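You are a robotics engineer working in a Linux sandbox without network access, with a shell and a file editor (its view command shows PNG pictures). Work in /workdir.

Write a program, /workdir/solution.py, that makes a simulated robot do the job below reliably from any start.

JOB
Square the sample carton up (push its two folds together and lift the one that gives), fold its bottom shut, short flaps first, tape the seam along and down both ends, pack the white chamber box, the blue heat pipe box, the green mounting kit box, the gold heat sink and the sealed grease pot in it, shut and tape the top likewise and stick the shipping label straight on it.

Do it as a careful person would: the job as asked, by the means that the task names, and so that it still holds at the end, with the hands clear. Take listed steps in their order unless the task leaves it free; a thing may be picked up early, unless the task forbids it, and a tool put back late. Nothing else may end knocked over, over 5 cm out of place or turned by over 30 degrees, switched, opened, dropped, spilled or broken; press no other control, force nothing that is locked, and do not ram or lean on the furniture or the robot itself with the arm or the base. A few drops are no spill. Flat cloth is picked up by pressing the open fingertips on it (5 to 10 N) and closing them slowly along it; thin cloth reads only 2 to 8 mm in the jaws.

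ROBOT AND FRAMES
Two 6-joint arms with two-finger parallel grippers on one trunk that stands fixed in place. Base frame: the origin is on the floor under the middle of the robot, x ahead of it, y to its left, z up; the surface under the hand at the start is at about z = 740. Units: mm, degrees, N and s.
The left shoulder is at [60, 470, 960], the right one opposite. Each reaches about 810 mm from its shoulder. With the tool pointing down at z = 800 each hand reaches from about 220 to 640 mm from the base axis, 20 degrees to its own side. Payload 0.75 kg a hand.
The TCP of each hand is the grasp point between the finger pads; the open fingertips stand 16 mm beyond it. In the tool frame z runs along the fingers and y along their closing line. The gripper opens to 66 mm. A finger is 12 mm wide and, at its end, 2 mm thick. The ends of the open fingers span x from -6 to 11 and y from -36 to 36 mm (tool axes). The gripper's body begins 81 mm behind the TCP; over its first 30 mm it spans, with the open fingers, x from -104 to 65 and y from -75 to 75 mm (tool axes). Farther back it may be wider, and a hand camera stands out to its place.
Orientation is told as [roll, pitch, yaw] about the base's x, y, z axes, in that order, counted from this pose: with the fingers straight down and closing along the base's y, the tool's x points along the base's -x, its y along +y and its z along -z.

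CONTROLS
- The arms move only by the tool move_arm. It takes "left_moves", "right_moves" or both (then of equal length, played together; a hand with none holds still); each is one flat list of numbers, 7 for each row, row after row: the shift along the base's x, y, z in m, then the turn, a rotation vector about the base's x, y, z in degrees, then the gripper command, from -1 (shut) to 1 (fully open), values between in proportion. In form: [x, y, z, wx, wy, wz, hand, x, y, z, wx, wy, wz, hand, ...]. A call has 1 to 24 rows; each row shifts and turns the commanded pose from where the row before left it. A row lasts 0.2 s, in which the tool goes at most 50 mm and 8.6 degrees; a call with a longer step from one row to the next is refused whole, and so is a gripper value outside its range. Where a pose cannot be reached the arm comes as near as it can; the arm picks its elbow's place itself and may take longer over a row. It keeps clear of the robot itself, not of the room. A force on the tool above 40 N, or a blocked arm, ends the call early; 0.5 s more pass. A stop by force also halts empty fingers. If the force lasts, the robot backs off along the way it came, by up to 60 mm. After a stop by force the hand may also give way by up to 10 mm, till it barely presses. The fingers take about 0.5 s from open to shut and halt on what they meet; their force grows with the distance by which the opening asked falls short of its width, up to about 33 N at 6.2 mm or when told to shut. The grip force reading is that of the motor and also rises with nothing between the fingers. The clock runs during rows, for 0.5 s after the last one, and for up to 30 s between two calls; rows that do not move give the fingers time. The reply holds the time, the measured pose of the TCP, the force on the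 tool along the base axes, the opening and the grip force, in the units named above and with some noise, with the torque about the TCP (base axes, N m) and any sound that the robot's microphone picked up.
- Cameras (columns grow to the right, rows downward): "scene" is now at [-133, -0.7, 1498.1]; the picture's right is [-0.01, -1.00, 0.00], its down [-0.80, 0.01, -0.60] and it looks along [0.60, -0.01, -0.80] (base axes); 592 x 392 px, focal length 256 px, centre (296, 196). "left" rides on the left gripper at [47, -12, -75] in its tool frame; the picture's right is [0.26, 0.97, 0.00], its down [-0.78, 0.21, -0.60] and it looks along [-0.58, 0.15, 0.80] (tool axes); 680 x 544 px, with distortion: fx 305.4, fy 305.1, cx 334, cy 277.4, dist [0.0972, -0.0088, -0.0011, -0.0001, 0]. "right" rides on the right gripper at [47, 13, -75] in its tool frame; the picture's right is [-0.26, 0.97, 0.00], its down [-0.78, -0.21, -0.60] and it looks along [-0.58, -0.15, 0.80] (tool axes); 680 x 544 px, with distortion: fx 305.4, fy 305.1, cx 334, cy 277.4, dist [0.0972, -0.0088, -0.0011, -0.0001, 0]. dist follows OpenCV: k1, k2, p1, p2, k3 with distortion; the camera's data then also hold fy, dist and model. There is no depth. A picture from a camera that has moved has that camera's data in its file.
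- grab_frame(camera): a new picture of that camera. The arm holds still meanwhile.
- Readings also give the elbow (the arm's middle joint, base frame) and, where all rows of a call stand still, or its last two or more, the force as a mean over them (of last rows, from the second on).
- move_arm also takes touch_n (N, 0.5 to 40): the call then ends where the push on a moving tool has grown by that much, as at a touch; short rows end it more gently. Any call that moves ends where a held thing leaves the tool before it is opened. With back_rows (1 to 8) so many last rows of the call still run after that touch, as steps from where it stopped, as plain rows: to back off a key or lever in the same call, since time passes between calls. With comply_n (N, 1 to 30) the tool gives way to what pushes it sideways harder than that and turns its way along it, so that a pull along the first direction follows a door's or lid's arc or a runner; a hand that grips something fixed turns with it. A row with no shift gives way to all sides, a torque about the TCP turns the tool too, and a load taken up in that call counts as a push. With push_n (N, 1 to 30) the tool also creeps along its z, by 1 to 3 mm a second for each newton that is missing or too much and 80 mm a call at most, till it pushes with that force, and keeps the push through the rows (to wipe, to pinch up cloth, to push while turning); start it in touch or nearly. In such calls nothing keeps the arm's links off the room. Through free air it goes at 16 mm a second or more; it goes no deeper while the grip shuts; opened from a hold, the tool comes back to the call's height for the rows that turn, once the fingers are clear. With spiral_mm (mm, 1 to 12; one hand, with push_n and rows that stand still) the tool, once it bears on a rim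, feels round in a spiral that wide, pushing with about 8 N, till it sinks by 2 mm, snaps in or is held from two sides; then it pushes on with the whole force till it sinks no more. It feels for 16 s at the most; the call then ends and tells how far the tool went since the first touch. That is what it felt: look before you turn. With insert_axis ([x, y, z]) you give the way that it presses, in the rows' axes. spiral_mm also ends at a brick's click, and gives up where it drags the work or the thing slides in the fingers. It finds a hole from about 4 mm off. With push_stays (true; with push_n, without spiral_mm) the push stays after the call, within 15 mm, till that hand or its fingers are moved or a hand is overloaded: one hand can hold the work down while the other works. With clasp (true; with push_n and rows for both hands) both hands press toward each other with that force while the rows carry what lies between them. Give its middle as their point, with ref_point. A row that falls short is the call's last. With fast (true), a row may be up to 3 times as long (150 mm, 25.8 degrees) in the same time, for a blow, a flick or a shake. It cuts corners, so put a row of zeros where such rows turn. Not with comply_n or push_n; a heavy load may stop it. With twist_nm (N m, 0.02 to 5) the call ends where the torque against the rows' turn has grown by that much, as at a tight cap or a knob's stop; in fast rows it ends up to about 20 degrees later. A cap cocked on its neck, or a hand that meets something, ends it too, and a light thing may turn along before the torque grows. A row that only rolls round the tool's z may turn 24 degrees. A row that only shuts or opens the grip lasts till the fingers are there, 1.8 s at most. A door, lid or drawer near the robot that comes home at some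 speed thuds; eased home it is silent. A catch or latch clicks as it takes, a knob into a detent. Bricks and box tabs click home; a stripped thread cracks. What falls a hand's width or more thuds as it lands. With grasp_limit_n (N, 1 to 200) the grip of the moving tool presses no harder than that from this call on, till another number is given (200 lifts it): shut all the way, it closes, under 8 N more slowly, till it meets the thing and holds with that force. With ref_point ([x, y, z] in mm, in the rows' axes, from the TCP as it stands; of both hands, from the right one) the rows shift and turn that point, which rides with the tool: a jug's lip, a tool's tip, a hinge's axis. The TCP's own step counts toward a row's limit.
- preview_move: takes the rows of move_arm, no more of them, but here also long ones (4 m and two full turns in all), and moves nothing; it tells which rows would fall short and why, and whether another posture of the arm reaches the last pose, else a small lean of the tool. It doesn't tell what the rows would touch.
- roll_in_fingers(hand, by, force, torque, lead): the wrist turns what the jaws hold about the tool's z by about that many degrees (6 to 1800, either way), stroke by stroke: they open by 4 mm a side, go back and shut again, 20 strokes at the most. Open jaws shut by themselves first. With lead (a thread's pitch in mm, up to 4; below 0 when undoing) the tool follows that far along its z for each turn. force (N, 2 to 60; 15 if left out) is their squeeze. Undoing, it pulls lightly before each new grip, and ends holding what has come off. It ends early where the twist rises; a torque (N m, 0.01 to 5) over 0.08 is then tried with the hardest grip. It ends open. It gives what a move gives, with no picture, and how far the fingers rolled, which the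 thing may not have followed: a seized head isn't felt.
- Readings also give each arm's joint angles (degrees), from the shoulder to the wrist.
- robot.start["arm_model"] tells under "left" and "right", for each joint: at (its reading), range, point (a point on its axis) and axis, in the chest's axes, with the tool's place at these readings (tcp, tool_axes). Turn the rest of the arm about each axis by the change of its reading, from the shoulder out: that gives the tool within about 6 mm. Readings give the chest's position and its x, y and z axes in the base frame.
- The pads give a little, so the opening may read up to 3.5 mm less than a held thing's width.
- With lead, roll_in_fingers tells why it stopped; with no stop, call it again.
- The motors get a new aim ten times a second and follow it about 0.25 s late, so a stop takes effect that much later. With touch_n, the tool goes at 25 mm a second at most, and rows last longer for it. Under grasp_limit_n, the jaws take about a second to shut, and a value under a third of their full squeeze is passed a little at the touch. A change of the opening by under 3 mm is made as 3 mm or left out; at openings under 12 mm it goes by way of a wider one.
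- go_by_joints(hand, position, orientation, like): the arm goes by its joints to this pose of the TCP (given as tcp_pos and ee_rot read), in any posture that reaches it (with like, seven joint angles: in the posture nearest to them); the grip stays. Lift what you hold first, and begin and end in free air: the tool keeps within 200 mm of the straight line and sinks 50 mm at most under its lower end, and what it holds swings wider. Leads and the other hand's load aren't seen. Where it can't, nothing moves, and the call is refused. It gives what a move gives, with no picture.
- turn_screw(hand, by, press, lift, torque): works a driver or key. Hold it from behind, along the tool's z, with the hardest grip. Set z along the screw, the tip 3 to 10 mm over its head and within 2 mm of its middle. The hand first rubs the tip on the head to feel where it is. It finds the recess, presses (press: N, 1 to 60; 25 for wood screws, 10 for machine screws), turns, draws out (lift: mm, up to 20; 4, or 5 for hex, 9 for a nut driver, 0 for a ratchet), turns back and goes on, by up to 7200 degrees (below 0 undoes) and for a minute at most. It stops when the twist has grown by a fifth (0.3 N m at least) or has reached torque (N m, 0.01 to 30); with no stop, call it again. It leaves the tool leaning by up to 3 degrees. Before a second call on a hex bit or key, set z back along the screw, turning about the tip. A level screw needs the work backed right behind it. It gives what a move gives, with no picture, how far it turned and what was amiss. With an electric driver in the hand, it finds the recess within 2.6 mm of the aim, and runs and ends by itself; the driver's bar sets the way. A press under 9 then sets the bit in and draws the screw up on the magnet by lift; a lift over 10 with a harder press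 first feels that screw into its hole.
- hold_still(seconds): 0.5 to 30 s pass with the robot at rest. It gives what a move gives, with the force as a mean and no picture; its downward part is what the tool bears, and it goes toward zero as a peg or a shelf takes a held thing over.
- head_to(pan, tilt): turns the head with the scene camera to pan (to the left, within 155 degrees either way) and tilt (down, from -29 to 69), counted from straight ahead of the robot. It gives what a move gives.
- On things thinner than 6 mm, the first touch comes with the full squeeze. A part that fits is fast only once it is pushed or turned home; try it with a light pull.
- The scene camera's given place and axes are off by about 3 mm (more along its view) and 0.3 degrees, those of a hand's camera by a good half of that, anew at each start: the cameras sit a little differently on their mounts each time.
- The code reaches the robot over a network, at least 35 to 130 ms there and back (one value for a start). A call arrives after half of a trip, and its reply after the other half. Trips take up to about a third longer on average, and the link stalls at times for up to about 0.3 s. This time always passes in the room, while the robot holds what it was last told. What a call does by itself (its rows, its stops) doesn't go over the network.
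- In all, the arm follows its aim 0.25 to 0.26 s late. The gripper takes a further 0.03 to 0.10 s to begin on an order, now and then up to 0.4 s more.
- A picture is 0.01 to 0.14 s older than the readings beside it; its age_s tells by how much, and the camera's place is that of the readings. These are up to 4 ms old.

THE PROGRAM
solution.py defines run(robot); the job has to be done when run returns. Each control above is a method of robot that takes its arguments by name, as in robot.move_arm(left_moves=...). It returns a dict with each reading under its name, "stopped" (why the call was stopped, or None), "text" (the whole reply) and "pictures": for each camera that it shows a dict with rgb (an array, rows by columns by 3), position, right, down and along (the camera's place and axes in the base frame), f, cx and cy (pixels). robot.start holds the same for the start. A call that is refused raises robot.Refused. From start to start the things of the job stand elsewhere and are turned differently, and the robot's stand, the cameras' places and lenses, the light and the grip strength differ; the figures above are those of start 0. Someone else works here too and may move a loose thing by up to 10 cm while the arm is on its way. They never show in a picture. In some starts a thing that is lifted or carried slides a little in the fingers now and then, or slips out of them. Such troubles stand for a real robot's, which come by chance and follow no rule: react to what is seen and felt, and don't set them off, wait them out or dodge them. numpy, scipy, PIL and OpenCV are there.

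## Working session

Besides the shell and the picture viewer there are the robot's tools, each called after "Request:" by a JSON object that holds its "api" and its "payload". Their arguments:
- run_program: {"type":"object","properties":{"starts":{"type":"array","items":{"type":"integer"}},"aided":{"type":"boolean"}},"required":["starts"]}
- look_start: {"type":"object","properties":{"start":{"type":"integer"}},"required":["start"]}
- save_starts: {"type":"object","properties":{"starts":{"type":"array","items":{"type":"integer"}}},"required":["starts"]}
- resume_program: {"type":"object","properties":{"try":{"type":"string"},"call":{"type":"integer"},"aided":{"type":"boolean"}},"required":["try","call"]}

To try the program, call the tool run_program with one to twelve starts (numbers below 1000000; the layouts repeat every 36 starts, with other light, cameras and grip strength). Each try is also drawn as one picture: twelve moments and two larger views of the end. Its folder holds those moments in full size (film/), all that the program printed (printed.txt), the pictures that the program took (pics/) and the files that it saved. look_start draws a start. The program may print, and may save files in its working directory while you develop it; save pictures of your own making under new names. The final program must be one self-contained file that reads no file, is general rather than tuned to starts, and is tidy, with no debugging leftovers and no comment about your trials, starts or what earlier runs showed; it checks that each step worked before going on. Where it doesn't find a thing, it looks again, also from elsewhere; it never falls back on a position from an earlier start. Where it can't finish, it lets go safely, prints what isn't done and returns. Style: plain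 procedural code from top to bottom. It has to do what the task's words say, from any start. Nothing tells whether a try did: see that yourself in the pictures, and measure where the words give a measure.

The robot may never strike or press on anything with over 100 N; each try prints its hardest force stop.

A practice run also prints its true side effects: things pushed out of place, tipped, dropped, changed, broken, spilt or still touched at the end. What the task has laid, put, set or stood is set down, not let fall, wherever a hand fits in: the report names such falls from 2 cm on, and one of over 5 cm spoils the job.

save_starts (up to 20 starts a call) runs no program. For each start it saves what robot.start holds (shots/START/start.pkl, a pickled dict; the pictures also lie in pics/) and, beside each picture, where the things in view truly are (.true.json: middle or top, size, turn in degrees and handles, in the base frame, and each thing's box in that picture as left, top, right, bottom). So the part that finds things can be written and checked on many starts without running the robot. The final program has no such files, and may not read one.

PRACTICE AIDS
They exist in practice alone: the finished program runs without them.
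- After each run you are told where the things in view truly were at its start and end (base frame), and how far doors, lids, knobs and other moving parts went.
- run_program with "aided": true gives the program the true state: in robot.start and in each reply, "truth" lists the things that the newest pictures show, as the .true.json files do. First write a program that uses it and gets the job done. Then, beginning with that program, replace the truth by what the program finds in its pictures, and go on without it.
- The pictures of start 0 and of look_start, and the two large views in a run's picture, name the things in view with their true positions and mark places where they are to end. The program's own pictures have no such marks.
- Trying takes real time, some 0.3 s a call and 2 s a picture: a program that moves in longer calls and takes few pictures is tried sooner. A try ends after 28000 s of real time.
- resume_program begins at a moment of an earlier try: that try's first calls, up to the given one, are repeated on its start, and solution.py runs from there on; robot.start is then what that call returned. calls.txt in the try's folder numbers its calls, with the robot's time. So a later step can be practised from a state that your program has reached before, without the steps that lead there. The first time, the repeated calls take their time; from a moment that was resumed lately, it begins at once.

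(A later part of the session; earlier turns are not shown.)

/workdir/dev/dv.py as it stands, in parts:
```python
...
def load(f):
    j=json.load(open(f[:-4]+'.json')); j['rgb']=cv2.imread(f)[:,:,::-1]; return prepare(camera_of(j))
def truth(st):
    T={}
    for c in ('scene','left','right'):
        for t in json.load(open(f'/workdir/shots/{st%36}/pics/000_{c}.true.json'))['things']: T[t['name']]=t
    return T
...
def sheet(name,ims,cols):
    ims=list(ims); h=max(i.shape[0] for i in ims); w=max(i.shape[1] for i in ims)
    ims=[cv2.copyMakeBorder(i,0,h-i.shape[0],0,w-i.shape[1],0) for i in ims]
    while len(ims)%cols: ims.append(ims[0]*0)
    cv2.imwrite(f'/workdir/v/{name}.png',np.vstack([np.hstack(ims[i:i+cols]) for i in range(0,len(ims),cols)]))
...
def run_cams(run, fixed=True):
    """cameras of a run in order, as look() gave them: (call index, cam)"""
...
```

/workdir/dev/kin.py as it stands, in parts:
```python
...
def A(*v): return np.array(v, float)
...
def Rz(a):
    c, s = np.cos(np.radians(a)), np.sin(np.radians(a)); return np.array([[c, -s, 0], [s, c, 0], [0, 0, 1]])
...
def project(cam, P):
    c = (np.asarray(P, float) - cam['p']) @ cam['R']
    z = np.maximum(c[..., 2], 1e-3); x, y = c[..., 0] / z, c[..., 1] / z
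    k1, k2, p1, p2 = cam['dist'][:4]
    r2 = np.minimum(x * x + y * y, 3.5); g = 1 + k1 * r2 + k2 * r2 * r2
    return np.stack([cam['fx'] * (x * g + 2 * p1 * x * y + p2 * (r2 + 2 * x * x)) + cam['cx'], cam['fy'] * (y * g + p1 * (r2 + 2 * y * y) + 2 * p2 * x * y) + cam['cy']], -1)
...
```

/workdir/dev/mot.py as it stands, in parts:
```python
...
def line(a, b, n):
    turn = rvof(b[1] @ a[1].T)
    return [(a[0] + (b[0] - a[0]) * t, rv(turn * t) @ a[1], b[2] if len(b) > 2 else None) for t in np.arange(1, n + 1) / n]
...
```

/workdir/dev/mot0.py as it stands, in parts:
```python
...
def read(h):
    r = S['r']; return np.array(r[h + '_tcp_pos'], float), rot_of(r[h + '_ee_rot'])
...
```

```bash
cd /workdir/dev; cat pk.py lb.py e12.py e13.py; cat dry.py dv.py
```

```text
GOODS = {'white': (A(100, 56, 28), (-38, -25, 0, 90)), 'gold': (A(70, 50, 30), (38, -38, 0, 90)), 'green': (A(70, 45, 30), (38, 39, 0, 90)), 'pot': (A(43, 43, 34), (-38, 53, 0, 90)), 'blue': (A(170, 34, 26), (0, -12, 30, 0))}
FLOOR = TABLE + 2 * CARD
def upright(x, y, yaw): return A(x, y, TABLE + CARD / 2 + HALF[0]), Rz(yaw), 90
def shape(carton, short, long): return placed(carton_boards(90, [[90] * 4, [long, short, long, short]]), *carton[:2])
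def fold_out(carton):
    def hand(h, t, radius, off=0):
        return at_tip(flap_tip(carton, 1 - int(SIDE[h]), t, radius, 0, -CARD - off), leaning(-SIDE[h] * carton[1][:, 1], 30), 0, np.interp(t, (-60, -25), (8, -3)) * 0 + 8)
    bent = [(t, np.interp(t, (-85, 0), (52, 62)), np.interp(t, (-35, 0), (0, 14))) for t in np.linspace(0, -86, 10)]
    ways = {h: [shifted(hand(h, 0, 64, 30), 55 * UP), hand(h, 0, 64, 30)] + [hand(h, *b) for b in bent] for h in HANDS}
    tag('out reach'); reach(**ways); settle(*HANDS)
    tag('out'); track(25, **{h: dense(w) for h, w in ways.items()}); rest(4); st('out')
    track(**{h: [hand(h, t, 55) for t in (-70, -55, -40)] + [shifted(hand(h, -30, 60), z * UP) for z in (15, 50)] for h in HANDS}); st('released')
def lying(name, x, y, yaw, z=TABLE):
    size = GOODS[name][0]
    return A(x, y, z + size[2] / 2), Rz(yaw), size / 2
def hold_on(box, lean, jaw, depth=17):
    """The hand that grips a box across its width, leaning along its length."""
    p, R, half = box; T = R @ Ry(lean) @ DOWN
    return at_tip(p + (half[2] - depth + 0.1 * abs(lean)) * UP + R[:, 0] * -6 * cs(lean)[1], T, jaw)
def room_of(h, poses, boxes):
    """Joint angles for the poses and how freely the hand follows them, or None."""
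    Q = [ik(h, p, R, margin=4, sides=[1]) for p, R, jaw in poses]
    if any(q is None for q in Q): return None
    Q = np.array(Q); ease = min(Q[:, 2].min() - 24, Q[:, 4].min() - 12)
    if ease < 0 or np.abs(np.diff(Q, axis=0)).max() > 50: return None
    return min(ease, 15) + 2 * min(clearance(h, Q, boxes, 66, False).min(), 12)
def turned_round(box, by): return box[0], box[1] @ Rz(by), box[2]
def pick_way(box, lean): g = hold_on(box, lean, 66); return [shifted(backed(g, 25), 45 * UP), shifted(backed(g, 8), 18 * UP), g]
def table_way(box, lean): g = hold_on(box, lean, 0); return [shifted(g, 60 * UP), shifted(g, 15 * UP), g]
def slot_way(carton, box, lean):
    g = hold_on(box, lean, 0); e = carton[1][:, 0]; inward = -e * 0.5 * (e @ (box[0] - carton[0])); high = FLOOR + 2 * HALF[0] + FLAP + 15 - (box[0][2] - box[2][2])
    return [shifted(g, inward + high * UP), shifted(g, inward + 52 * UP), shifted(g, 40 * UP), shifted(g, 15 * UP), g]
def best_move(name, box, targets, way_to, boxes, skews=(0,)):
    """The hand, grip and target that bring the box there most freely."""
    best = (-60, None); turns = [(t, 0) for t in range(0, 360, 20)] if name == 'pot' else [(t + s, abs(s)) for t in (0, 180) for s in skews]
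    for h in HANDS:
        for lean in range(-55, 56, 5):
            picks = [(room_of(h, pick_way(turned_round(box, t), lean), boxes), t, cost) for t, cost in turns]; picks = [(v - 3 * finger_risk(name, turned_round(box, t)) - cost, t) for v, t, cost in picks if v is not None]
            if not picks: continue
            ease, t = max(picks)
            for cost, target in targets:
                for end in (target, turned_round(target, 180)):
                    there = room_of(h, way_to(end, lean), boxes)
                    score = -99 if there is None else min(ease, there) + 0.2 * (ease + there) - 0.15 * abs(lean) - cost
                    if score > best[0]: best = (score, (h, turned_round(box, t), lean, end))
    return best
def finger_risk(name, box):
    others = [b for n in GOODS if n != name for b in S['things'].get(n, [])]
    return max(0, 12 - box_gap(box[0] + np.outer((-36, 36), box[1][:, 1]), others).min()) if others else 0
def box_balls(half):
    r = half[1]; return np.array([(x, 0, 0, r) for x in np.linspace(-1, 1, int(half[0] / r) + 2) * (half[0] - 0.6 * r)])
def move_good(name, h, box, lean, way):
    pick = pick_way(box, lean); grip = pick[-1]
    tag(name + ' reach'); travel(**{h: (ik(h, *pick[0][:2], sides=[1]), 66)}); settle(h)
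    tag(name + ' pick'); track(25, **{h: pick[1:2] * 2}); settle(h); track(12, **{h: pick[2:] * 2}); brief(name + ' at', h); jaws(**{h: 0}); S['things'].pop(name); brief(f'shut {width(h)}', h)
    carry(h, (grip[1].T @ (box[0] - grip[0]), grip[1].T @ box[1]), box_balls(box[2]), 0.1)
    track(25, **{h: [shifted(grip, z * UP, 0) for z in (30, 65)]})
    tag(name + ' carry'); travel(**{h: (ik(h, *way[0][:2], sides=[1]), 0)})
    tag(name + ' put'); track(30, **{h: dense(way[:-1]) + way[-2:-1]}); settle(h); track(10, **{h: [shifted(way[-1], -3 * UP)] * 2}); brief(f'put {width(h)}', h); spot(name)
    S['load'][h], S['held'][h] = (np.zeros(3), 0), np.zeros((0, 4)); jaw = min(66, 2 * box[2][1] + 12)
    jaws(**{h: jaw}); track(30, **{h: dense([shifted(g, 0, jaw) for g in way[::-1]])}); spot(name)
def pack(carton):
    for name, (size, (e, a, z, turn)) in GOODS.items():
        slot = carton[0] * A(1, 1, 0) + carton[1] @ A(e, a, FLOOR + z + size[2] / 2), carton[1] @ Rz(turn), size / 2
        for attempt in range(3):
            box = S['things'][name][0]; boxes = obstacles('carton', *GOODS) + shape(carton, -12, -72)
            score, move = best_move(name, box, [(0, slot)], lambda end, lean: slot_way(carton, end, lean), boxes)
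            if move and score > 0:
                h, box, lean, end = move; log(name, h, 'lean', lean, 'score', score); park(other(h)); move_good(name, h, box, lean, slot_way(carton, end, lean)); S['things'][name] = [end]; break
            spots = [lying(name, x, y, yaw) for x, y in ((420, -260), (450, -230), (420, 280), (340, 300), (460, 250), (300, 380)) for yaw in range(0, 180, 30)]
            spots = [(0, s) for s in spots if box_gap(s[0], obstacles('table', name)) > s[2][0] + 25]
            score, move = best_move(name, box, spots, table_way, obstacles(*GOODS), (0, -12, 12, -24, 24))
            if not move: raise Trouble(f'no hand reaches the {name}')
            h, box, lean, end = move; log(name, 'relay', h, 'lean', lean, 'score', score, end[0]); park(other(h)); move_good(name, h, box, lean, table_way(end, lean)); S['things'][name] = [end]
def close_top(carton):
    p, R = carton[:2]; a = R[:, 1]; hinge = p + HALF[1] * UP
    def short(h, t, off=0):
        lean = -SIDE[h] * a * 0.42 + SIDE[h] * R[:, 0] * np.interp(t, (0, 70), (0.3, 0.3 if h == 'right' else 0)) + UP
        T = frame(-lean, x=-SIDE[h] * a)
        return at_tip(flap_tip(carton, 2 - int(SIDE[h]), t, np.interp(t, (0, 90), (60, 52 if h == 'right' else 62)), 0, off + np.interp(t, (0, 70), (3, 0))) - SIDE[h] * 38 * a, T, 0)
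    def wedge(e, z, jaw=66): return at_tip(hinge + R @ A(e, 38, z), short('left', 90)[1], jaw)
    def long(h, t, off=0):
        return at_tip(flap_tip(carton, 1 - int(SIDE[h]), t, np.interp(t, (0, 90), (58, 50)), 0, off) + R[:, 0] * (65 if h == 'right' else -25), leaning(-SIDE[h] * a, np.interp(t, (0, 90), (48, 42)) - 8 * SIDE[h]), 0, np.interp(t, (35, 60), (-3, 8)))
    ways = {h: [shifted(short(h, 0, 22), 55 * UP), short(h, 0, 22)] + [short(h, t) for t in np.linspace(0, 110 if h == 'right' else 100, 12)] for h in HANDS}
    tag('tshort reach'); reach(**ways); settle(*HANDS)
    tag('tshort'); track(25, **{h: dense(w) for h, w in ways.items()}); st('folded')
    tag('wedge'); track(12, left=[wedge(-42, -9, 30), wedge(-24, -9), wedge(-10, -12), wedge(0, -15), wedge(0, -22), wedge(0, -22)]); st('wedged')
    tag('toff'); track(25, right=[short('right', 90), shifted(short('right', 90), R @ A(15, -15, 30)), shifted(short('right', 90), R @ A(20, -60, 85))]); st('alone')
    for h in ('right', 'left'):
        way = [backed(long(h, -62, 10), 70), long(h, -62, 10)] + [long(h, t) for t in np.linspace(-52, 94, 14)]
        tag(h + ' tlong reach'); track(30, **{h: dense([goal(h) + (0,), shifted(way[0], 35 * UP), way[0]])}); settle(h)
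        tag(h + ' tlong'); track(30, **{h: dense(way)}); st('long ' + h)
        if h == 'right': tag('unwedge'); track(20, left=[wedge(0, 10), wedge(0, 50, 0), shifted(wedge(0, 90, 0), 40 * a)]); st('unwedged')
    rest(4)
    track(**{h: [long(h, t) for t in (80, 65, 50, 40)] + [backed(long(h, 40), d) for d in (25, 50)] for h in HANDS}); st('released')
def label_hand(label, grip, pitch, shift, jaw):
    """The hand whose fingers, one above the other, pinch a corner of the label's near end."""
    p, R = label[:2]; turn, side = grip; B = R @ Rx(-pitch) @ Rz(turn)
    return at_tip(p + R @ (A(25 * np.sign(turn), -45, 0) + shift), frame(B[:, 1], x=side * B[:, 0]), jaw)
def label_ways(label, goal, grip, pitch):
    back = Rz(grip[0]) @ A(0, -1, 0)
    take = [label_hand(label, grip, pitch, v, 26) for v in (45 * back + 10 * UP, 30 * back, 0)] + [label_hand(label, grip, pitch, A(0, -u, v), 0) for u, v in ((8, 1), (25, 4), (50, 12), (70, 35), (80, 90))]
    lay = [label_hand(goal, grip, t, A(0, u, v), 0) for t, u, v in ((8, 7, 90), (8, 7, 55), (8, 7, 38), (9, 4, 25), (10, 2, 14), (10, 1, 7))] + [label_hand(goal, grip, 10, u * back + v * UP, 12) for u, v in ((0, 9), (15, 8), (35, 8), (60, 15), (70, 70))]
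    return take, lay
def label_plan(label, carton):
    p, R = carton[:2]; best = (-99, None); boxes = obstacles('feeder', 'carton')
    for turn in (-70, -60, -50, -40, -30, 30, 40, 50, 60, 70):
        goal = p + R @ A(0, -43, TOP), R @ Rz(-90 * np.sign(turn))
        for side in (1, -1):
            for pitch in (14, 20, 26, 32, 40):
                ways = label_ways(label, goal, (turn, side), pitch); plans = [plan('right', w) for w in ways]
                if any(Q is None for Q, room in plans): continue
                score = min(min(room, 12, clearance('right', Q, boxes, 26).min() - 5) for Q, room in plans) - 0.1 * pitch - 0.03 * abs(abs(turn) - 50) - 3 * sum(Q[0, 4] < 0 for Q, room in plans)
                if score > best[0]: best = score, (goal, ways, [Q[0] for Q, room in plans], (turn, side, pitch))
    return best
def stick_label(label, carton):
    score, (goal, (take, lay), starts, how) = label_plan(label, carton); log(score, how, starts[0].round(), starts[1].round()); a = carton[1][:, 1]
    def thumb(x, y, z): return at_tip(goal[0] + goal[1] @ A(x, y, z) - 0.2 * min(z, 0) * a, leaning(a, 30), 0, 8)
    tag('label reach'); travel(right=(starts[0], 26)); settle('right')
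    tag('label'); track(15, right=take[1:2] * 2); settle('right'); track(10, right=take[2:3] * 2); note('at label'); jaws(right=0, wait=4)
    track(12, right=take[3:]); note('taken', 'right')
    S['held']['right'] = A((0, 0, 45, 35), (0, 0, 85, 50))
    tag('stick reach'); travel(right=(starts[1], 0)); settle('right'); S['held']['right'] = np.zeros((0, 4)); note('over', 'scene'); checkpoint('over')
    tag('stick'); track(15, right=lay[1:2] * 2); settle('right')
    for g in lay[2:6]: track(8, right=[g] * 2); note('lay')
    tag('thumb reach'); reach(left=[thumb(0, 40, 50)]); settle('left'); note('thumb', 'left')
    tag('thumb'); track(12, left=[thumb(0, y, z) for y, z in ((42, 10), (42, -12), (20, -12), (-5, -12))]); note('pressed', 'scene')
    track(8, right=lay[6:7] * 2); note('opened'); track(8, right=lay[7:9]); note('out', 'left'); track(20, right=lay[9:]); note('away')
    track(15, left=[thumb(0, -30, -12), thumb(0, -52, -12), thumb(0, -52, 12)])
    for x in (-24, 24): track(20, left=[thumb(x, y, z) for y, z in ((50, 12), (50, -12), (0, -12), (-50, -12), (-50, 12))]); note('wiped')
    track(left=[thumb(24, -50, 60)]); note('done', 'left')
WATCH = 2000
def measure_gun():
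    g = S['truth'].get('red tape gun')
    if g is None: return log('gun unseen')
    p, R = pose('right'); v = R.T @ (A(*g['centre']) - g['handles'][0]); piv = np.degrees(np.arctan2(v[2], v[0])); side = np.degrees(np.arctan2(-v[1], np.hypot(v[0], v[2]))) - 10.3
    G = Rx(180) @ Ry(piv) @ Rz(side); c = R.T @ (A(*g['centre']) - p); log('gun', piv, side, c.round(), 'grip', (G.T @ -c).round(), width('right'))
    if S['tag'] in ('gun', 'tape reach'): carry('right', (c, G), GUN_BALLS, 0.35)
def peek(t): M = Rz(25) @ S['reply']['right_ft_torque']; st(f'{t} M {M[1]:.2f} w {width("right")}')
def inspect(carton):
    p, R = carton[:2]
    for h, eye, at in (('right', (270, -90, 120), (120, 0, 30)),):
        q = view_joints(h, p + R @ A(*eye), p + R @ A(*at), 0)
        if q is not None: travel(**{h: (q, 66)}); look(h); park(h)
def main(robot):
    restore(robot, '022_start108', 'taped'); gun = A(369, -481, 769), Rz(10); S['things'].pop('sealed', 0); carton = see()
    turn_over(carton, (340, 10, -25)); S['end'] = ' top'; park(*HANDS); carton = see(); S['things']['carton'] = shape(carton, 0, 0); checkpoint('turned')
    fold_out(carton); S['things']['carton'] = shape(carton, 0, -50); park(*HANDS); carton = see(); S['things']['carton'] = shape(carton, 0, -50); checkpoint('out')
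    pack(carton); park(*HANDS); carton = see(); S['things']['carton'] = shape(carton, 0, -50); checkpoint('packed')
    close_top(carton); S['things']['carton'] = shape(carton, 90, 55); park(*HANDS); carton = see(); S['things']['carton'] = shape(carton, 90, 55); checkpoint('closed')
    S['things']['red'] = [(*gun, A(154, 62, 29))]; take_gun(gun); look('right'); carton = see(); S['things']['carton'] = shape(carton, 90, 55); S['things'].pop('red', 0); measure_gun(); checkpoint('gun')
    tape(carton); park('left'); put_gun(gun); park('right'); carton = see(); checkpoint('sealed')
WATCH = 2000
def measure_gun():
    g = S['truth'].get('red tape gun')
    if g is None: return log('gun unseen')
    p, R = pose('right'); v = R.T @ (A(*g['centre']) - g['handles'][0]); piv = np.degrees(np.arctan2(v[2], v[0])); side = np.degrees(np.arctan2(-v[1], np.hypot(v[0], v[2]))) - 10.3
    G = Rx(180) @ Ry(piv) @ Rz(side); c = R.T @ (A(*g['centre']) - p); log('gun', piv, side, c.round(), 'grip', (G.T @ -c).round(), width('right'))
    if S['tag'] in ('gun', 'tape reach'): carry('right', (c, G), GUN_BALLS, 0.35)
def peek(t): M = Rz(25) @ S['reply']['right_ft_torque']; st(f'{t} M {M[1]:.2f} w {width("right")}')
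def inspect(carton):
    p, R = carton[:2]
    for h, eye, at in (('right', (270, -90, 120), (120, 0, 30)),):
        q = view_joints(h, p + R @ A(*eye), p + R @ A(*at), 0)
        if q is not None: travel(**{h: (q, 66)}); look(h); park(h)
def note(t, *cams):
    for c in cams: look(c)
    l = S['truth'].get('shipping label', {}); brief(f"{t} {[l.get(k) for k in ('centre', 'yaw', 'tilt', 'foot_top_z')]} w {width('right')} tcp {pose('right')[0].round()}", *HANDS)
def inspect(carton):
    p, R = carton[:2]
    for h, eye, at in (('right', (250, -110, 150), (120, 0, 20)),):
        q = view_joints(h, p + R @ A(*eye), p + R @ A(*at), 0)
        if q is not None: travel(**{h: (q, 66)}); look(h); park(h)
def main(robot):
    restore(robot, '024_start108', 'sealed'); carton = upright(350.5, 14, -23); look('scene'); true_things(); S['things']['carton'] = shape(carton, 90, 90)
    S['things']['red'] = [(A(380, -490, 769), Rz(9), A(154, 62, 29))]; S['things']['feeder'] = [(A(631, -418, 777), Rz(-77), A(60, 59, 38))]
    log('goal', carton[0] + carton[1] @ A(0, -43, TOP)); stick_label((A(605, -424, 815), Rz(-77)), carton); park(*HANDS); note('end', 'scene')
"""dry run: exec solution pieces with a kinematic stand-in; reports joint trouble and collisions"""
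import sys,os,json
exec(open('/workdir/dev/dv.py').read()); exec(open('/workdir/dev/nav.py').read())
def lib(*fs):
    for f in fs: exec(open(f'/workdir/dev/{f}.py').read(),globals())
def things_of(T):
    T={n.replace('sealed grease pot','pot'):t for n,t in T.items()}
    B={}
    for n,t in T.items():
        if 'size' in t and 'carton' not in n:
            if 'label' in n: B['feeder']=[(A(*t['centre'])+Rz(t['yaw'])@A(0,14,-38),Rz(t['yaw']),A(60,72,38))]
            else: B[n.split()[0]]=[(A(*t['centre']),Rz(t['yaw']),A(*t['size'])/2)]
    B['leaflet']=[(A(760,0,873),Ry(20),A(12,300,150))]
    return B
def layout(st):
    T=truth(st); l=T['sample carton left wall']; yaw=T['sample carton inside']['yaw']
    return np.r_[A(*l['centre'][:2])+120*(Rz(yaw)@A(1,0,0))[:2],yaw],things_of(T)
TRACE=[]
def play(paths,pace=0,**o):
    n=max(len(p) for p in paths.values())
    for i in range(n):
        for h,p in paths.items():
            q,j=p[min(i,len(p)-1)]; S['goal'][h]=q
            if j is not None: S['jaw'][h]=j
        TRACE.append((S.get('tag'),dict(S['goal']),dict(S['jaw']),dict(S['things']),dict(S['held'])))
    return True
def jump(h,q): return play({h:[(q,None)]})
def pose(h): return goal(h)
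def dry_begin(things={}):
    TRACE.clear(); S.update(offset={h:np.zeros(6) for h in HANDS},jaw={h:66 for h in HANDS},goal=dict(PARKED),trim={h:np.zeros(3) for h in HANDS},load={h:(0,0) for h in HANDS},tag='',things=dict(things),held={h:np.zeros((0,4)) for h in HANDS})
def report(but=(),fingers=False):
    tags=[]
    for x in TRACE:
        if x[0] not in tags: tags.append(x[0])
    for t in tags:
        idx=[i for i,x in enumerate(TRACE) if x[0]==t]; o=f'{t:10s} n{len(idx)}'; S['held']=TRACE[idx[-1]][4]; Qs={}
        for h in HANDS:
            Q=Qs[h]=np.array([TRACE[i][1][h] for i in ([idx[0]-1] if idx[0] else [])+idx]); B={**ROOM,**TRACE[idx[-1]][3]}
            m=sorted((clearance(h,Q,b,TRACE[idx[-1]][2][h],fingers).min(),n) for n,b in B.items() if n not in but)
            o+=f" | {h[0]} {Q[-1].round().astype(int).tolist()} q5>{np.abs(Q[:,4]).min():.0f} q3>{Q[:,2].min():.0f} dq{np.abs(np.diff(Q,axis=0)).max() if len(Q)>1 else 0:.0f} {m[0][1]} {m[0][0]:.0f} {m[1][1]} {m[1][0]:.0f}".replace(', ',' ')
        print(o,f"gap {arms_gap(*(balls(h,Qs[h],TRACE[idx[-1]][2][h]) for h in HANDS)).min():.0f}")
def width(h): return 0
def st(t): pass
def checkpoint(n): pass
import json,glob,re,sys
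for f in ('kin','vis'): exec(open(f'/workdir/dev/{f}.py').read())
def load(f):
    j=json.load(open(f[:-4]+'.json')); j['rgb']=cv2.imread(f)[:,:,::-1]; return prepare(camera_of(j))
def truth(st):
    T={}
    for c in ('scene','left','right'):
        for t in json.load(open(f'/workdir/shots/{st%36}/pics/000_{c}.true.json'))['things']: T[t['name']]=t
    return T
def draw(cam,boards,sc=1,reach=3):
    im=cv2.resize(cam['rgb'][:,:,::-1],None,fx=sc,fy=sc)
    m,uv,n=outline(cam,boards,edge_marks(boards,8))
    if len(m):
        ok,s=find_edges(cam,uv,n,reach)
        for u,o in zip(uv,ok): cv2.circle(im,tuple(np.round((u+0.5)*sc-0.5).astype(int)),1,(0,255,0) if o else (0,0,255),-1)
    return im
def sheet(name,ims,cols):
    ims=list(ims); h=max(i.shape[0] for i in ims); w=max(i.shape[1] for i in ims)
    ims=[cv2.copyMakeBorder(i,0,h-i.shape[0],0,w-i.shape[1],0) for i in ims]
    while len(ims)%cols: ims.append(ims[0]*0)
    cv2.imwrite(f'/workdir/v/{name}.png',np.vstack([np.hstack(ims[i:i+cols]) for i in range(0,len(ims),cols)]))
np.set_printoptions(suppress=True,linewidth=200,precision=2)
exec(open('/workdir/dev/mot.py').read())
def log(*a): print(*a)
def calls(run): return pickle.load(open(f'/workdir/runs/{run}/calls.pkl','rb'))
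def run_cams(run, fixed=True):
    """cameras of a run in order, as look() gave them: (call index, cam)"""
    fs=[f for f in sorted(glob.glob(f'/workdir/runs/{run}/pics/*.png')) if not f.split('/')[-1].startswith('000')]
    C=calls(run); out=[]; last=None
    n=sum(c[0]=='grab_frame' for c in C); fs=fs[len(fs)-n:]
    for i,(name,kw,r,st) in enumerate(C):
        if name!='grab_frame': last=r; continue
        f=fs[len(out)]; h=kw['camera']; assert h in f.split('/')[-1]
        raw=load(f); raw['name']=h; raw['file']=f; raw['truth']={t['name']:t for t in r.get('truth',[])}; raw['reply']=last; raw['state']=st
        if h!='scene' and last is not None:
            raw['q']=joints_of(last,h); p,R=fk(h,raw['q']); raw['mount']=(R.T@(raw['p']-p),R.T@raw['R'])
        raw['told']=(raw['p'],raw['R'])
        out.append(corrected(raw,st['offset'].get(h),st['fix'][h]) if fixed and (h=='scene' or last is not None) else raw)
    return out
```

```bash
cd /workdir; cat dev/mont.py; ls runs/023_start108/pics/*.png | head -40; python3 - <<'E'
import cv2,numpy as np
ims=[cv2.imread(f'/workdir/shots/{i}/pics/000_scene.png') for i in (0,3,7,11,14,22)]
cv2.imwrite('/workdir/v/a.png',np.vstack([np.hstack(ims[i:i+3]) for i in (0,3)]))
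E
```

```text
import sys,cv2,numpy as np,glob,os
# usage: mont.py out cols scale files...
out,cols,sc=sys.argv[1],int(sys.argv[2]),float(sys.argv[3])
ims=[]
for f in sys.argv[4:]:
    rot=f.endswith('@'); f=f.rstrip('@')
    im=cv2.imread(f)
    if rot: im=im[::-1,::-1].copy()
    im=cv2.resize(im,None,fx=sc,fy=sc,interpolation=cv2.INTER_CUBIC if sc>1 else cv2.INTER_AREA)
    cv2.putText(im,os.path.basename(f)[:-4],(3,14),0,0.5,(0,255,0),1); ims.append(im)
h=max(i.shape[0] for i in ims); w=max(i.shape[1] for i in ims)
ims=[cv2.copyMakeBorder(i,0,h-i.shape[0],0,w-i.shape[1],0) for i in ims]
while len(ims)%cols: ims.append(np.zeros_like(ims[0]))
cv2.imwrite(out,np.vstack([np.hstack(ims[i:i+cols]) for i in range(0,len(ims),cols)]))
runs/023_start108/pics/120_scene.png
runs/023_start108/pics/130_scene.png
runs/023_start108/pics/137_scene.png
runs/023_start108/pics/217_scene.png
runs/023_start108/pics/231_scene.png
runs/023_start108/pics/239_right.png
runs/023_start108/pics/240_scene.png
runs/023_start108/pics/271_scene.png
```

View /workdir/v/a.png

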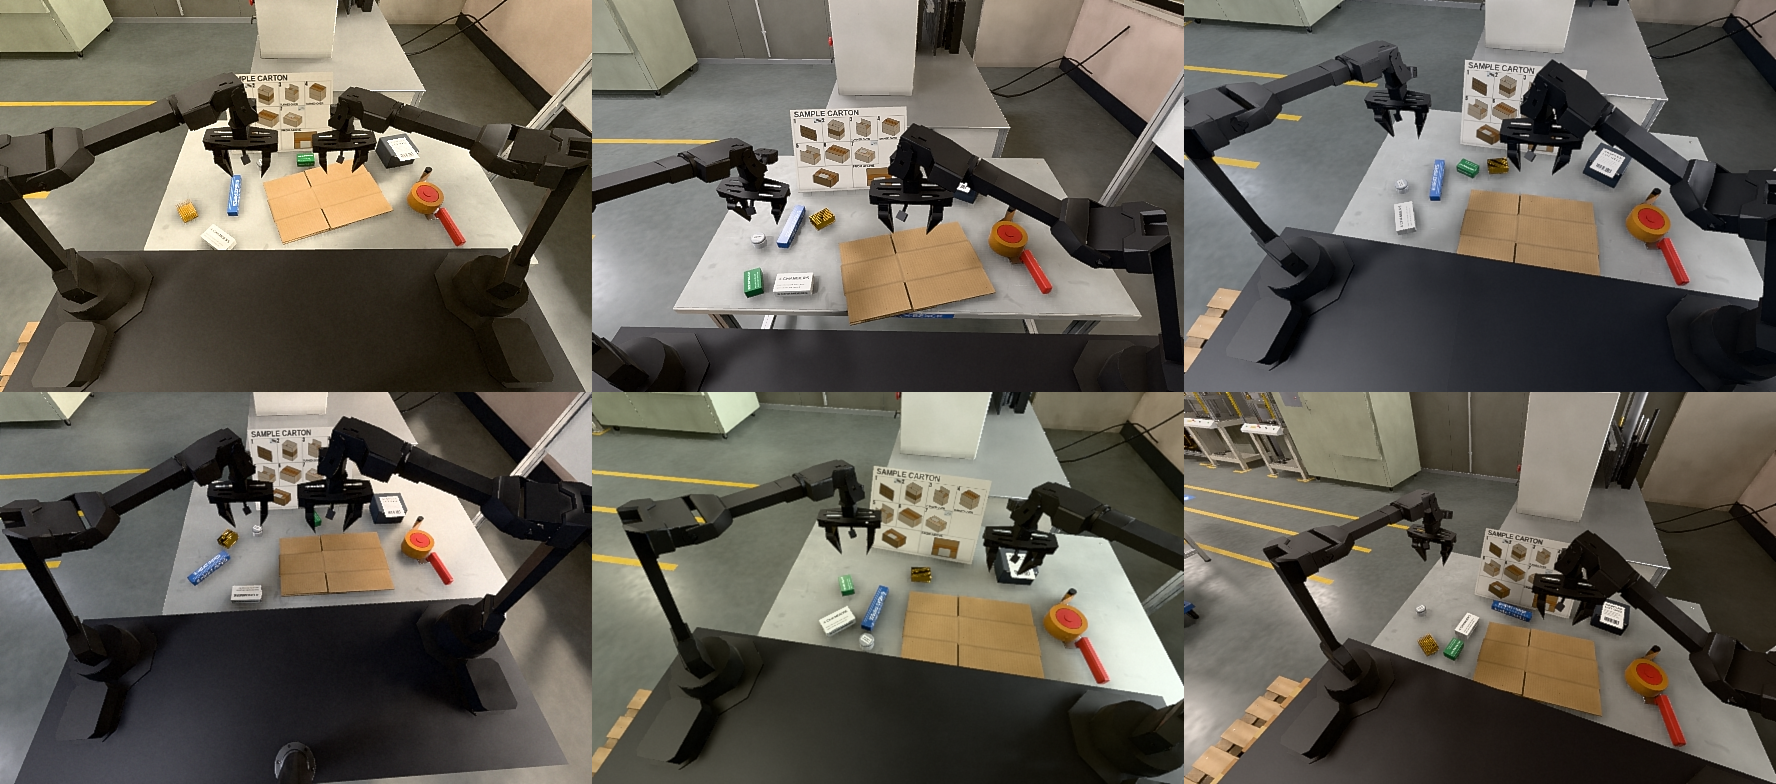

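```bash
cd /workdir/dev; cat > /tmp/a.py <<'E'
exec(open('/workdir/dev/dv.py').read())
rows=[]
for key in ('white','pot','gold','green','blue','label'):
    got=[]
    for st in range(36):
        for c in ('left','right'):
            cam=load(f'/workdir/shots/{st}/pics/000_{c}.png'); T=truth(st)
            t=next((t for n,t in T.items() if key in n and 'size' in t),None)
            if t is None: continue
            P=A(*t['centre']); d=(P-cam['p'])@cam['R']
            uv=project(cam,P)
            if d[2]>100 and 70<uv[0]<610 and 70<uv[1]<474:
                u,v=uv.astype(int); crop=cam['rgb'][v-65:v+65,u-65:u+65,::-1]
                if (crop.max(2)<60).mean()<(0.15 if key!='label' else 0.5): got.append(crop)
    print(key,len(got)); got=got[:12]
    rows+=got+[np.zeros((130,130,3),np.uint8)]*(12-len(got))
sheet('a',rows,12)
for st in range(36):
    T=truth(st); l=T['sample carton left wall']; yaw=T['sample carton inside']['yaw']
    c=A(*l['centre'][:2])+120*(Rz(yaw)@A(1,0,0))[:2]
    print(st,'flat',c.round().astype(int),round(yaw),' '.join(f"{k[:2]}{t['centre'][0]:.0f},{t['centre'][1]:.0f},{t['yaw']:.0f}" for k in ('white','blue','green','gold','pot','gun','label') for n,t in T.items() if k in n and 'size' in t))
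E
python3 /tmp/a.py
```

```text
white 17
pot 23
gold 17
green 17
blue 25
label 12
0 flat [ 431 -114] -72 wh250,243,-126 bl433,216,-177 gr607,-48,-88 go363,372,-146 po579,124,-157 la605,-424,-77
1 flat [287 -78] -90 wh241,279,-63 bl404,230,-85 gr534,-57,-15 go331,183,-87 po481,207,-32 gu369,-431,10 la689,-315,-78
2 flat [ 364 -201] -57 wh319,114,140 bl414,178,-87 gr494,111,-108 go540,198,7 po543,-77,-175 gu369,-531,10 la592,-489,-91
3 flat [411 -61] -77 wh340,269,-87 bl562,331,173 gr344,384,21 go592,235,132 po492,418,88 la738,-257,-119
4 flat [ 438 -105] -67 wh278,203,-97 bl546,368,73 gr628,135,37 go486,213,54 po462,424,-77 la639,-388,-83
5 flat [367 -87] -97 wh585,276,0 bl400,239,-105 gr621,49,150 go302,273,-34 po591,162,-23 la623,-363,-89
6 flat [359 -18] -85 wh349,436,-101 bl506,393,-85 gr576,222,-55 go353,296,146 po584,417,-97 la711,-179,-90
7 flat [331 -62] -89 wh307,324,23 bl480,264,9 gr548,170,68 go578,65,107 po425,375,-141 la599,-303,-118
8 flat [365 -58] -75 wh329,368,151 bl574,148,68 gr487,307,-82 go347,254,-98 po421,259,-7 gu369,-381,10 la633,-328,-55
9 flat [ 367 -214] -77 wh367,106,-92 bl640,-83,96 gr612,112,-160 go456,146,20 po365,286,178 la670,-459,-72
10 flat [ 330 -127] -86 wh272,257,48 bl614,69,72 gr309,142,115 go519,330,-31 po449,146,-135 la575,-333,-91
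11 flat [ 405 -180] -90 wh278,142,88 bl403,287,-45 gr631,-126,21 go541,229,146 po575,110,-119 la620,-445,-90
12 flat [ 405 -180] -90 wh307,148,-104 bl346,300,-56 gr633,-178,-169 go600,-34,-32 po645,92,-96 la620,-445,-90
13 flat [333 -21] -89 wh225,400,96 bl465,500,-79 gr555,153,170 go601,249,-105 po406,262,-85 gu369,-331,10 la602,-248,-111
14 flat [ 336 -174] -90 wh304,242,-48 bl379,133,170 gr453,252,25 go546,-4,96 po245,135,64 la588,-340,-87
15 flat [ 332 -173] -103 wh357,391,-50 bl557,95,-22 gr594,-91,-165 go259,134,-72 po443,251,143 la588,-405,-88
16 flat [366 -96] -101 wh272,233,-57 bl431,250,4 gr518,164,94 go542,-59,85 po424,176,12 la573,-338,-88
17 flat [312 -22] -83 wh251,279,73 bl445,312,-87 gr557,6,6 go355,296,-61 po349,391,-117 gu369,-381,10 la620,-253,-104
18 flat [ 314 -116] -90 wh286,310,-58 bl464,235,-93 gr568,138,-145 go577,270,-114 po338,193,-176 gu369,-431,10 la675,-297,-76
19 flat [ 324 -141] -82 wh307,156,100 bl460,197,-104 gr574,-177,-20 go571,286,-51 po328,361,161 la657,-396,-96
20 flat [ 320 -176] -93 wh302,272,-115 bl519,281,-179 gr599,-57,-138 go572,204,105 po417,95,-71 la663,-350,-101
21 flat [ 366 -103] -78 wh346,201,-70 bl418,385,-36 gr510,144,35 go599,-38,-132 po257,318,-78 la636,-358,-101
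22 flat [357 -21] -85 wh418,267,-8 bl553,120,-97 gr301,274,172 go287,373,-124 po425,479,-29 la611,-260,-99
23 flat [ 277 -126] -85 wh308,220,164 bl404,196,-90 gr497,121,-89 go586,60,7 po345,347,-103 gu369,-481,10 la613,-393,-67
24 flat [430  -1] -93 wh329,529,-30 bl576,311,91 gr266,414,6 go280,299,66 po420,349,114 la633,-211,-112
25 flat [ 376 -132] -77 wh245,153,-60 bl386,191,-79 gr441,367,-111 go529,247,-137 po298,366,-26 la637,-409,-114
26 flat [371  10] -100 wh231,364,78 bl415,355,-92 gr535,306,30 go344,411,2 po491,393,-170 la570,-245,-90
27 flat [ 355 -143] -114 wh345,155,120 bl412,353,157 gr580,65,152 go554,280,-153 po266,295,32 la626,-420,-63
28 flat [ 424 -221] -87 wh273,143,-85 bl448,136,-91 gr402,327,-20 go360,159,-85 po597,100,127 la737,-415,-109
29 flat [ 415 -109] -109 wh259,234,89 bl448,327,91 gr386,188,-92 go603,193,49 po607,305,137 la680,-353,-73
30 flat [455 -80] -90 wh409,191,12 bl487,333,-74 gr684,201,-6 go366,365,75 po584,304,-131 la670,-345,-90
31 flat [454 -98] -71 wh301,366,-18 bl416,228,-119 gr645,105,88 go286,244,153 po453,395,91 la701,-358,-53
32 flat [ 355 -130] -90 wh261,244,-24 bl412,325,-79 gr557,-88,23 go324,348,-143 po575,211,-122 la570,-395,-90
33 flat [343 -45] -93 wh335,447,18 bl522,189,171 gr558,64,112 go349,338,-115 po513,296,-178 la570,-295,-90
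34 flat [ 400 -185] -121 wh281,117,-79 bl600,247,-80 gr593,100,157 go454,98,-100 po414,243,110 la703,-439,-94
35 flat [ 351 -208] -89 wh373,187,94 bl526,269,-1 gr547,43,-177 go530,161,177 po434,71,58 la647,-476,-67
```

View /workdir/v/a.png

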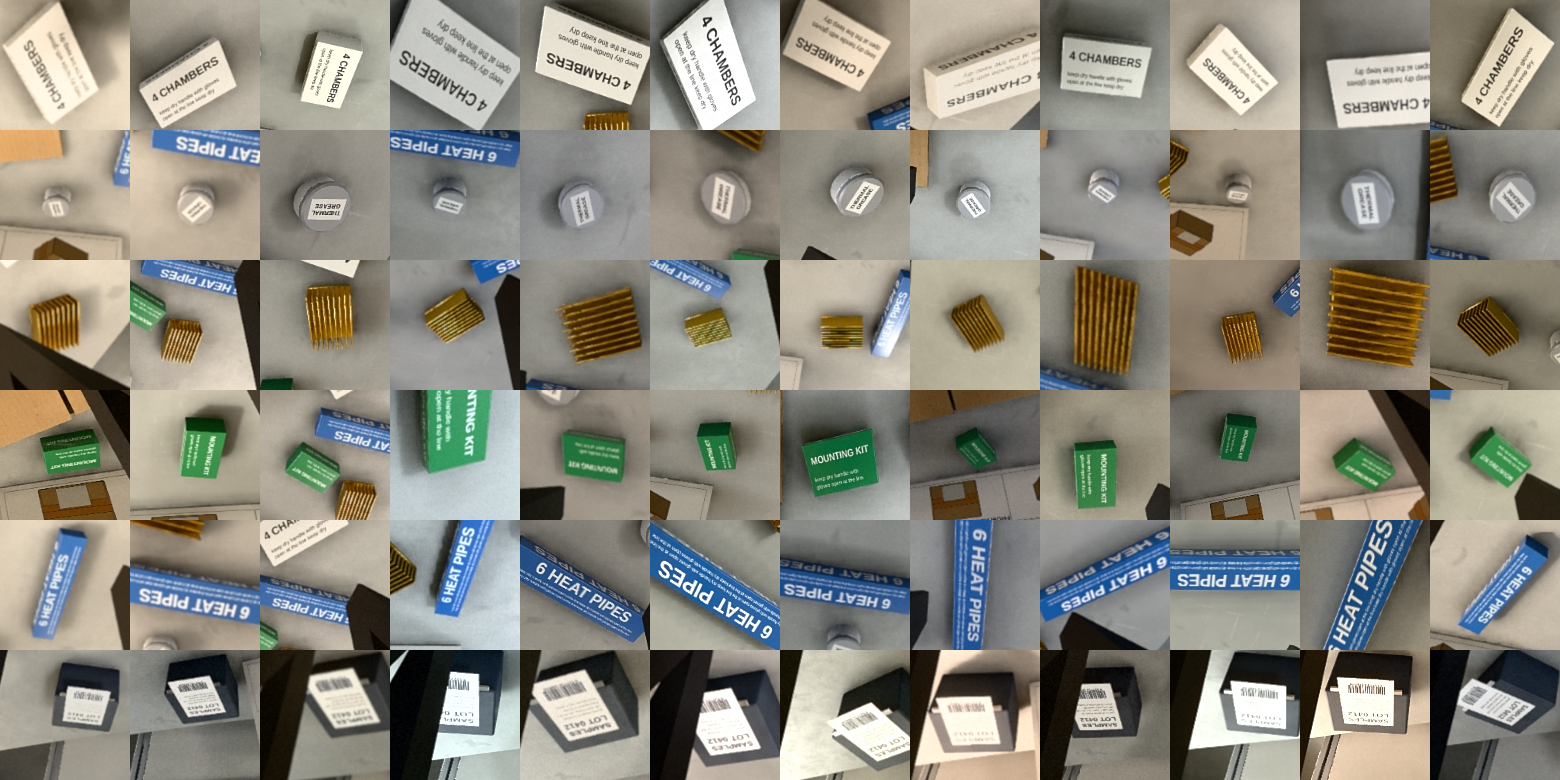

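```bash
cd /workdir/dev; cat > /tmp/a.py <<'E'
exec(open('/workdir/dev/dv.py').read())
def rect(cam,c,yaw,z,half,cell):
    u,v=np.meshgrid(np.arange(-half[0],half[0],cell),np.arange(half[1],-half[1],-cell)); P=A(c[0],c[1],z)+np.stack([u,v,0*u],-1)@Rz(yaw).T
    uv=project(cam,P).astype(np.float32); im=cv2.remap(cam['rgb'][:,:,::-1],uv[...,0],uv[...,1],cv2.INTER_CUBIC)
    for x in range(-200,201,20): cv2.line(im,(int((x+half[0])/cell),0),(int((x+half[0])/cell),6+6*(x==0)),(0,0,255)); cv2.line(im,(0,int((half[1]-x)/cell)),(6+6*(x==0),int((half[1]-x)/cell)),(0,0,255))
    return im
ims=[];im2=[];im3=[]
for run in ('007_start0','007_start1','007_start5','022_start108','023_start108','021_start108','025_start108','026_start108'):
    try: cams=run_cams(run)
    except Exception as e: print(run,e); continue
    for cam in cams:
        T=truth(int(run.split('start')[1]))
        for key,z,half,cell,L in (('pot',774,(40,40),0.4,ims),('label',815,(100,100),0.5,im2),('gun',780,(200,100),0.5,im3)):
            t=next((t for n,t in {**T,**cam['truth']}.items() if key in n and 'size' in t),None)
            if t is None or t.get('tilt',0)>3: continue
            P=A(*t['centre']); d=(P-cam['p'])@cam['R']; uv=project(cam,P)
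            if cam['name']!='scene' and d[2]>50 and 50<uv[0]<630 and 50<uv[1]<494:
                im=rect(cam,P,t['yaw'],z,half,cell); L.append((np.linalg.norm(d)*(1+3*(im.max(2)<40).mean()*(key!='label')),im,run,cam['file'][-14:],cam['p'].round()))
for L in (ims,im2,im3): L.sort(key=lambda v:v[0]); print([(round(v[0]),v[2],v[3],v[4]) for v in L[:4]])
sheet('a',[np.hstack([v[1] for v in ims[:8]]),np.hstack([v[1] for v in im2[:4]]),np.hstack([v[1] for v in im3[:2]])],1)
E
python3 /tmp/a.py
```

```text
025_start108 [Errno 2] No such file or directory: '/workdir/runs/025_start108/calls.pkl'
[(462, '022_start108', '/116_right.png', array([ 520., -262., 1004.])), (467, '007_start0', 's/005_left.png', array([ 360.,   66., 1083.])), (485, '021_start108', '/114_right.png', array([ 427., -265., 1003.])), (524, '007_start0', 's/014_left.png', array([ 459.,  148., 1036.]))]
[(101, '026_start108', 's/304_left.png', array([354.,  48., 906.])), (224, '026_start108', 's/310_left.png', array([409.,  55., 970.])), (560, '007_start0', 's/008_left.png', array([ 301.,  -13., 1044.])), (562, '007_start5', 's/008_left.png', array([ 270.,    9., 1044.]))]
[(715, '007_start0', 's/011_left.png', array([422., 195., 995.])), (738, '007_start0', 's/016_left.png', array([ 382.,  113., 1076.])), (915, '007_start5', 's/017_left.png', array([ 321.,  135., 1077.])), (1045, '007_start5', 's/011_left.png', array([360., 218., 994.]))]
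```

View /workdir/v/a.png

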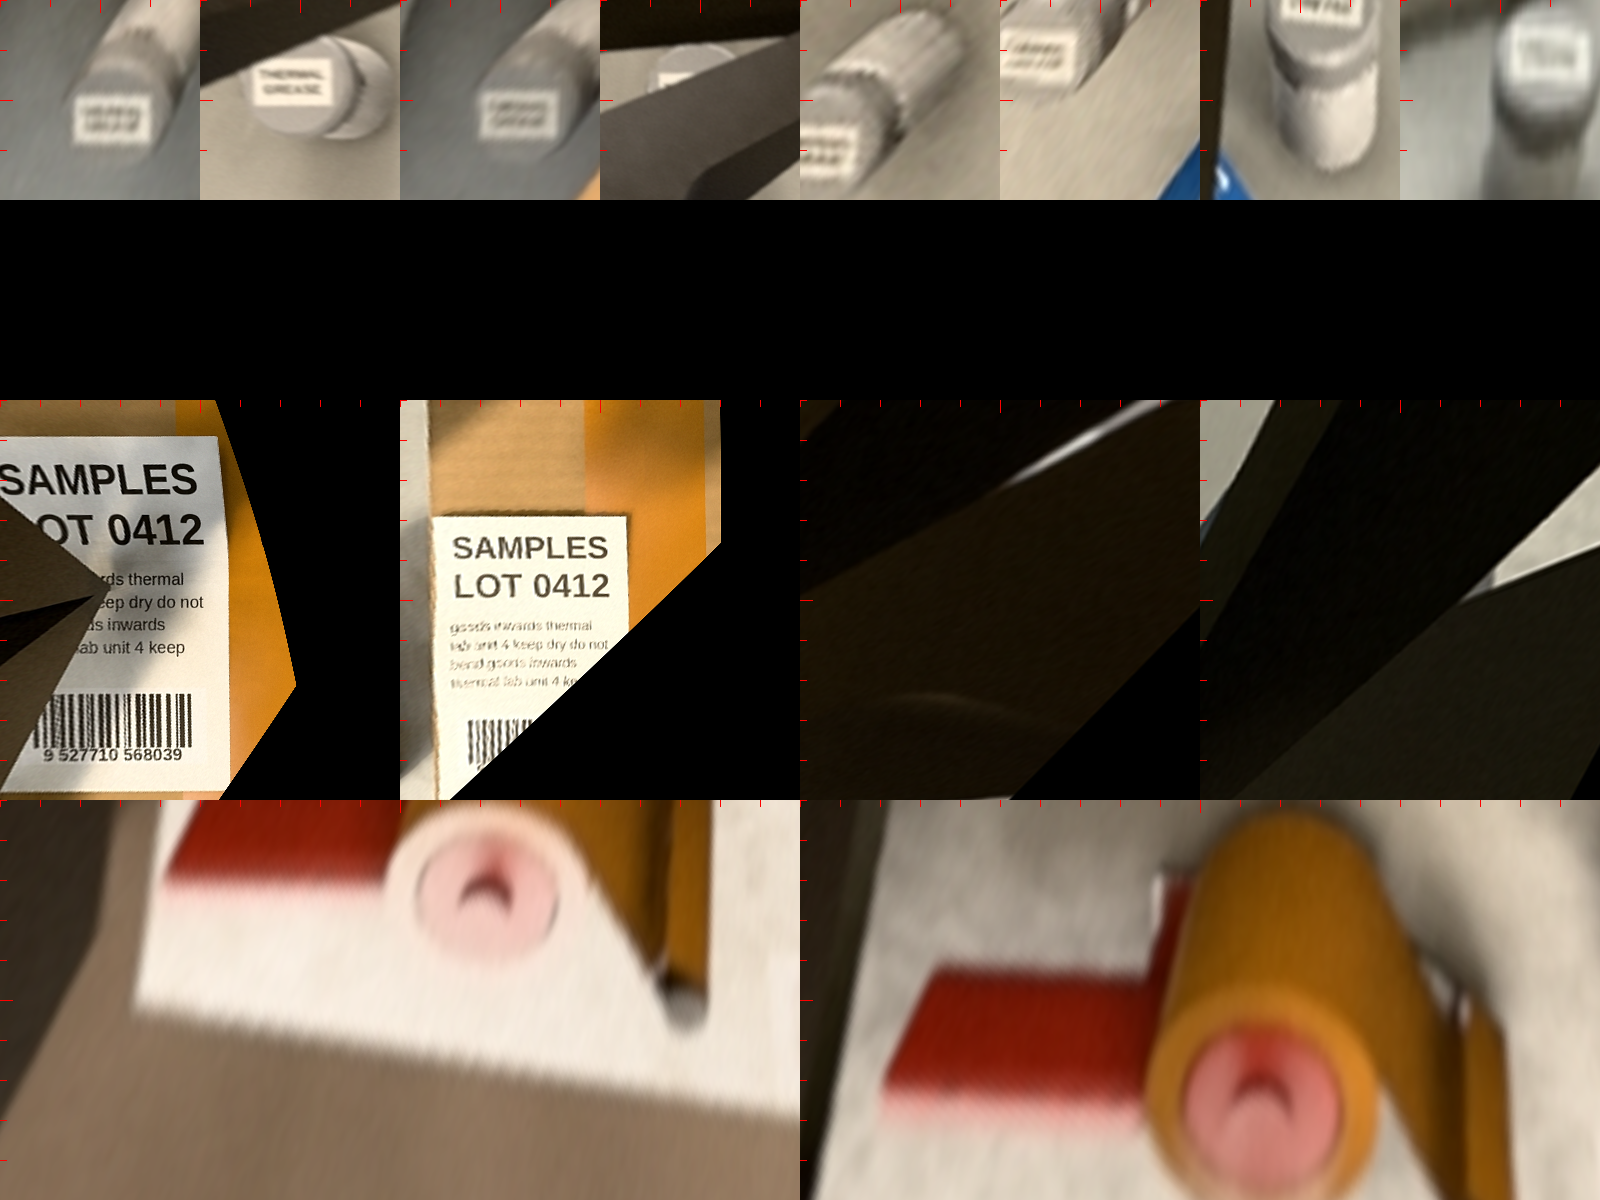

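```bash
cd /workdir; ls runs/02[1-4]_start108/pics/*.png | tr '\n' ' ' | sed 's/runs\///g; s/_start108\/pics//g'; python3 dev/mont.py v/a.png 3 1 runs/023_start108/pics/239_right.png runs/023_start108/pics/240_scene.png runs/023_start108/pics/217_scene.png runs/023_start108/pics/231_scene.png runs/023_start108/pics/137_scene.png runs/023_start108/pics/271_scene.png
```

```text
021/064_scene.png 021/074_right.png 021/075_scene.png 021/112_scene.png 021/114_right.png 022/114_scene.png 022/116_right.png 022/127_scene.png 023/120_scene.png 023/130_scene.png 023/137_scene.png 023/217_scene.png 023/231_scene.png 023/239_right.png 023/240_scene.png 023/271_scene.png 024/277_scene.png 024/279_right.png 
```

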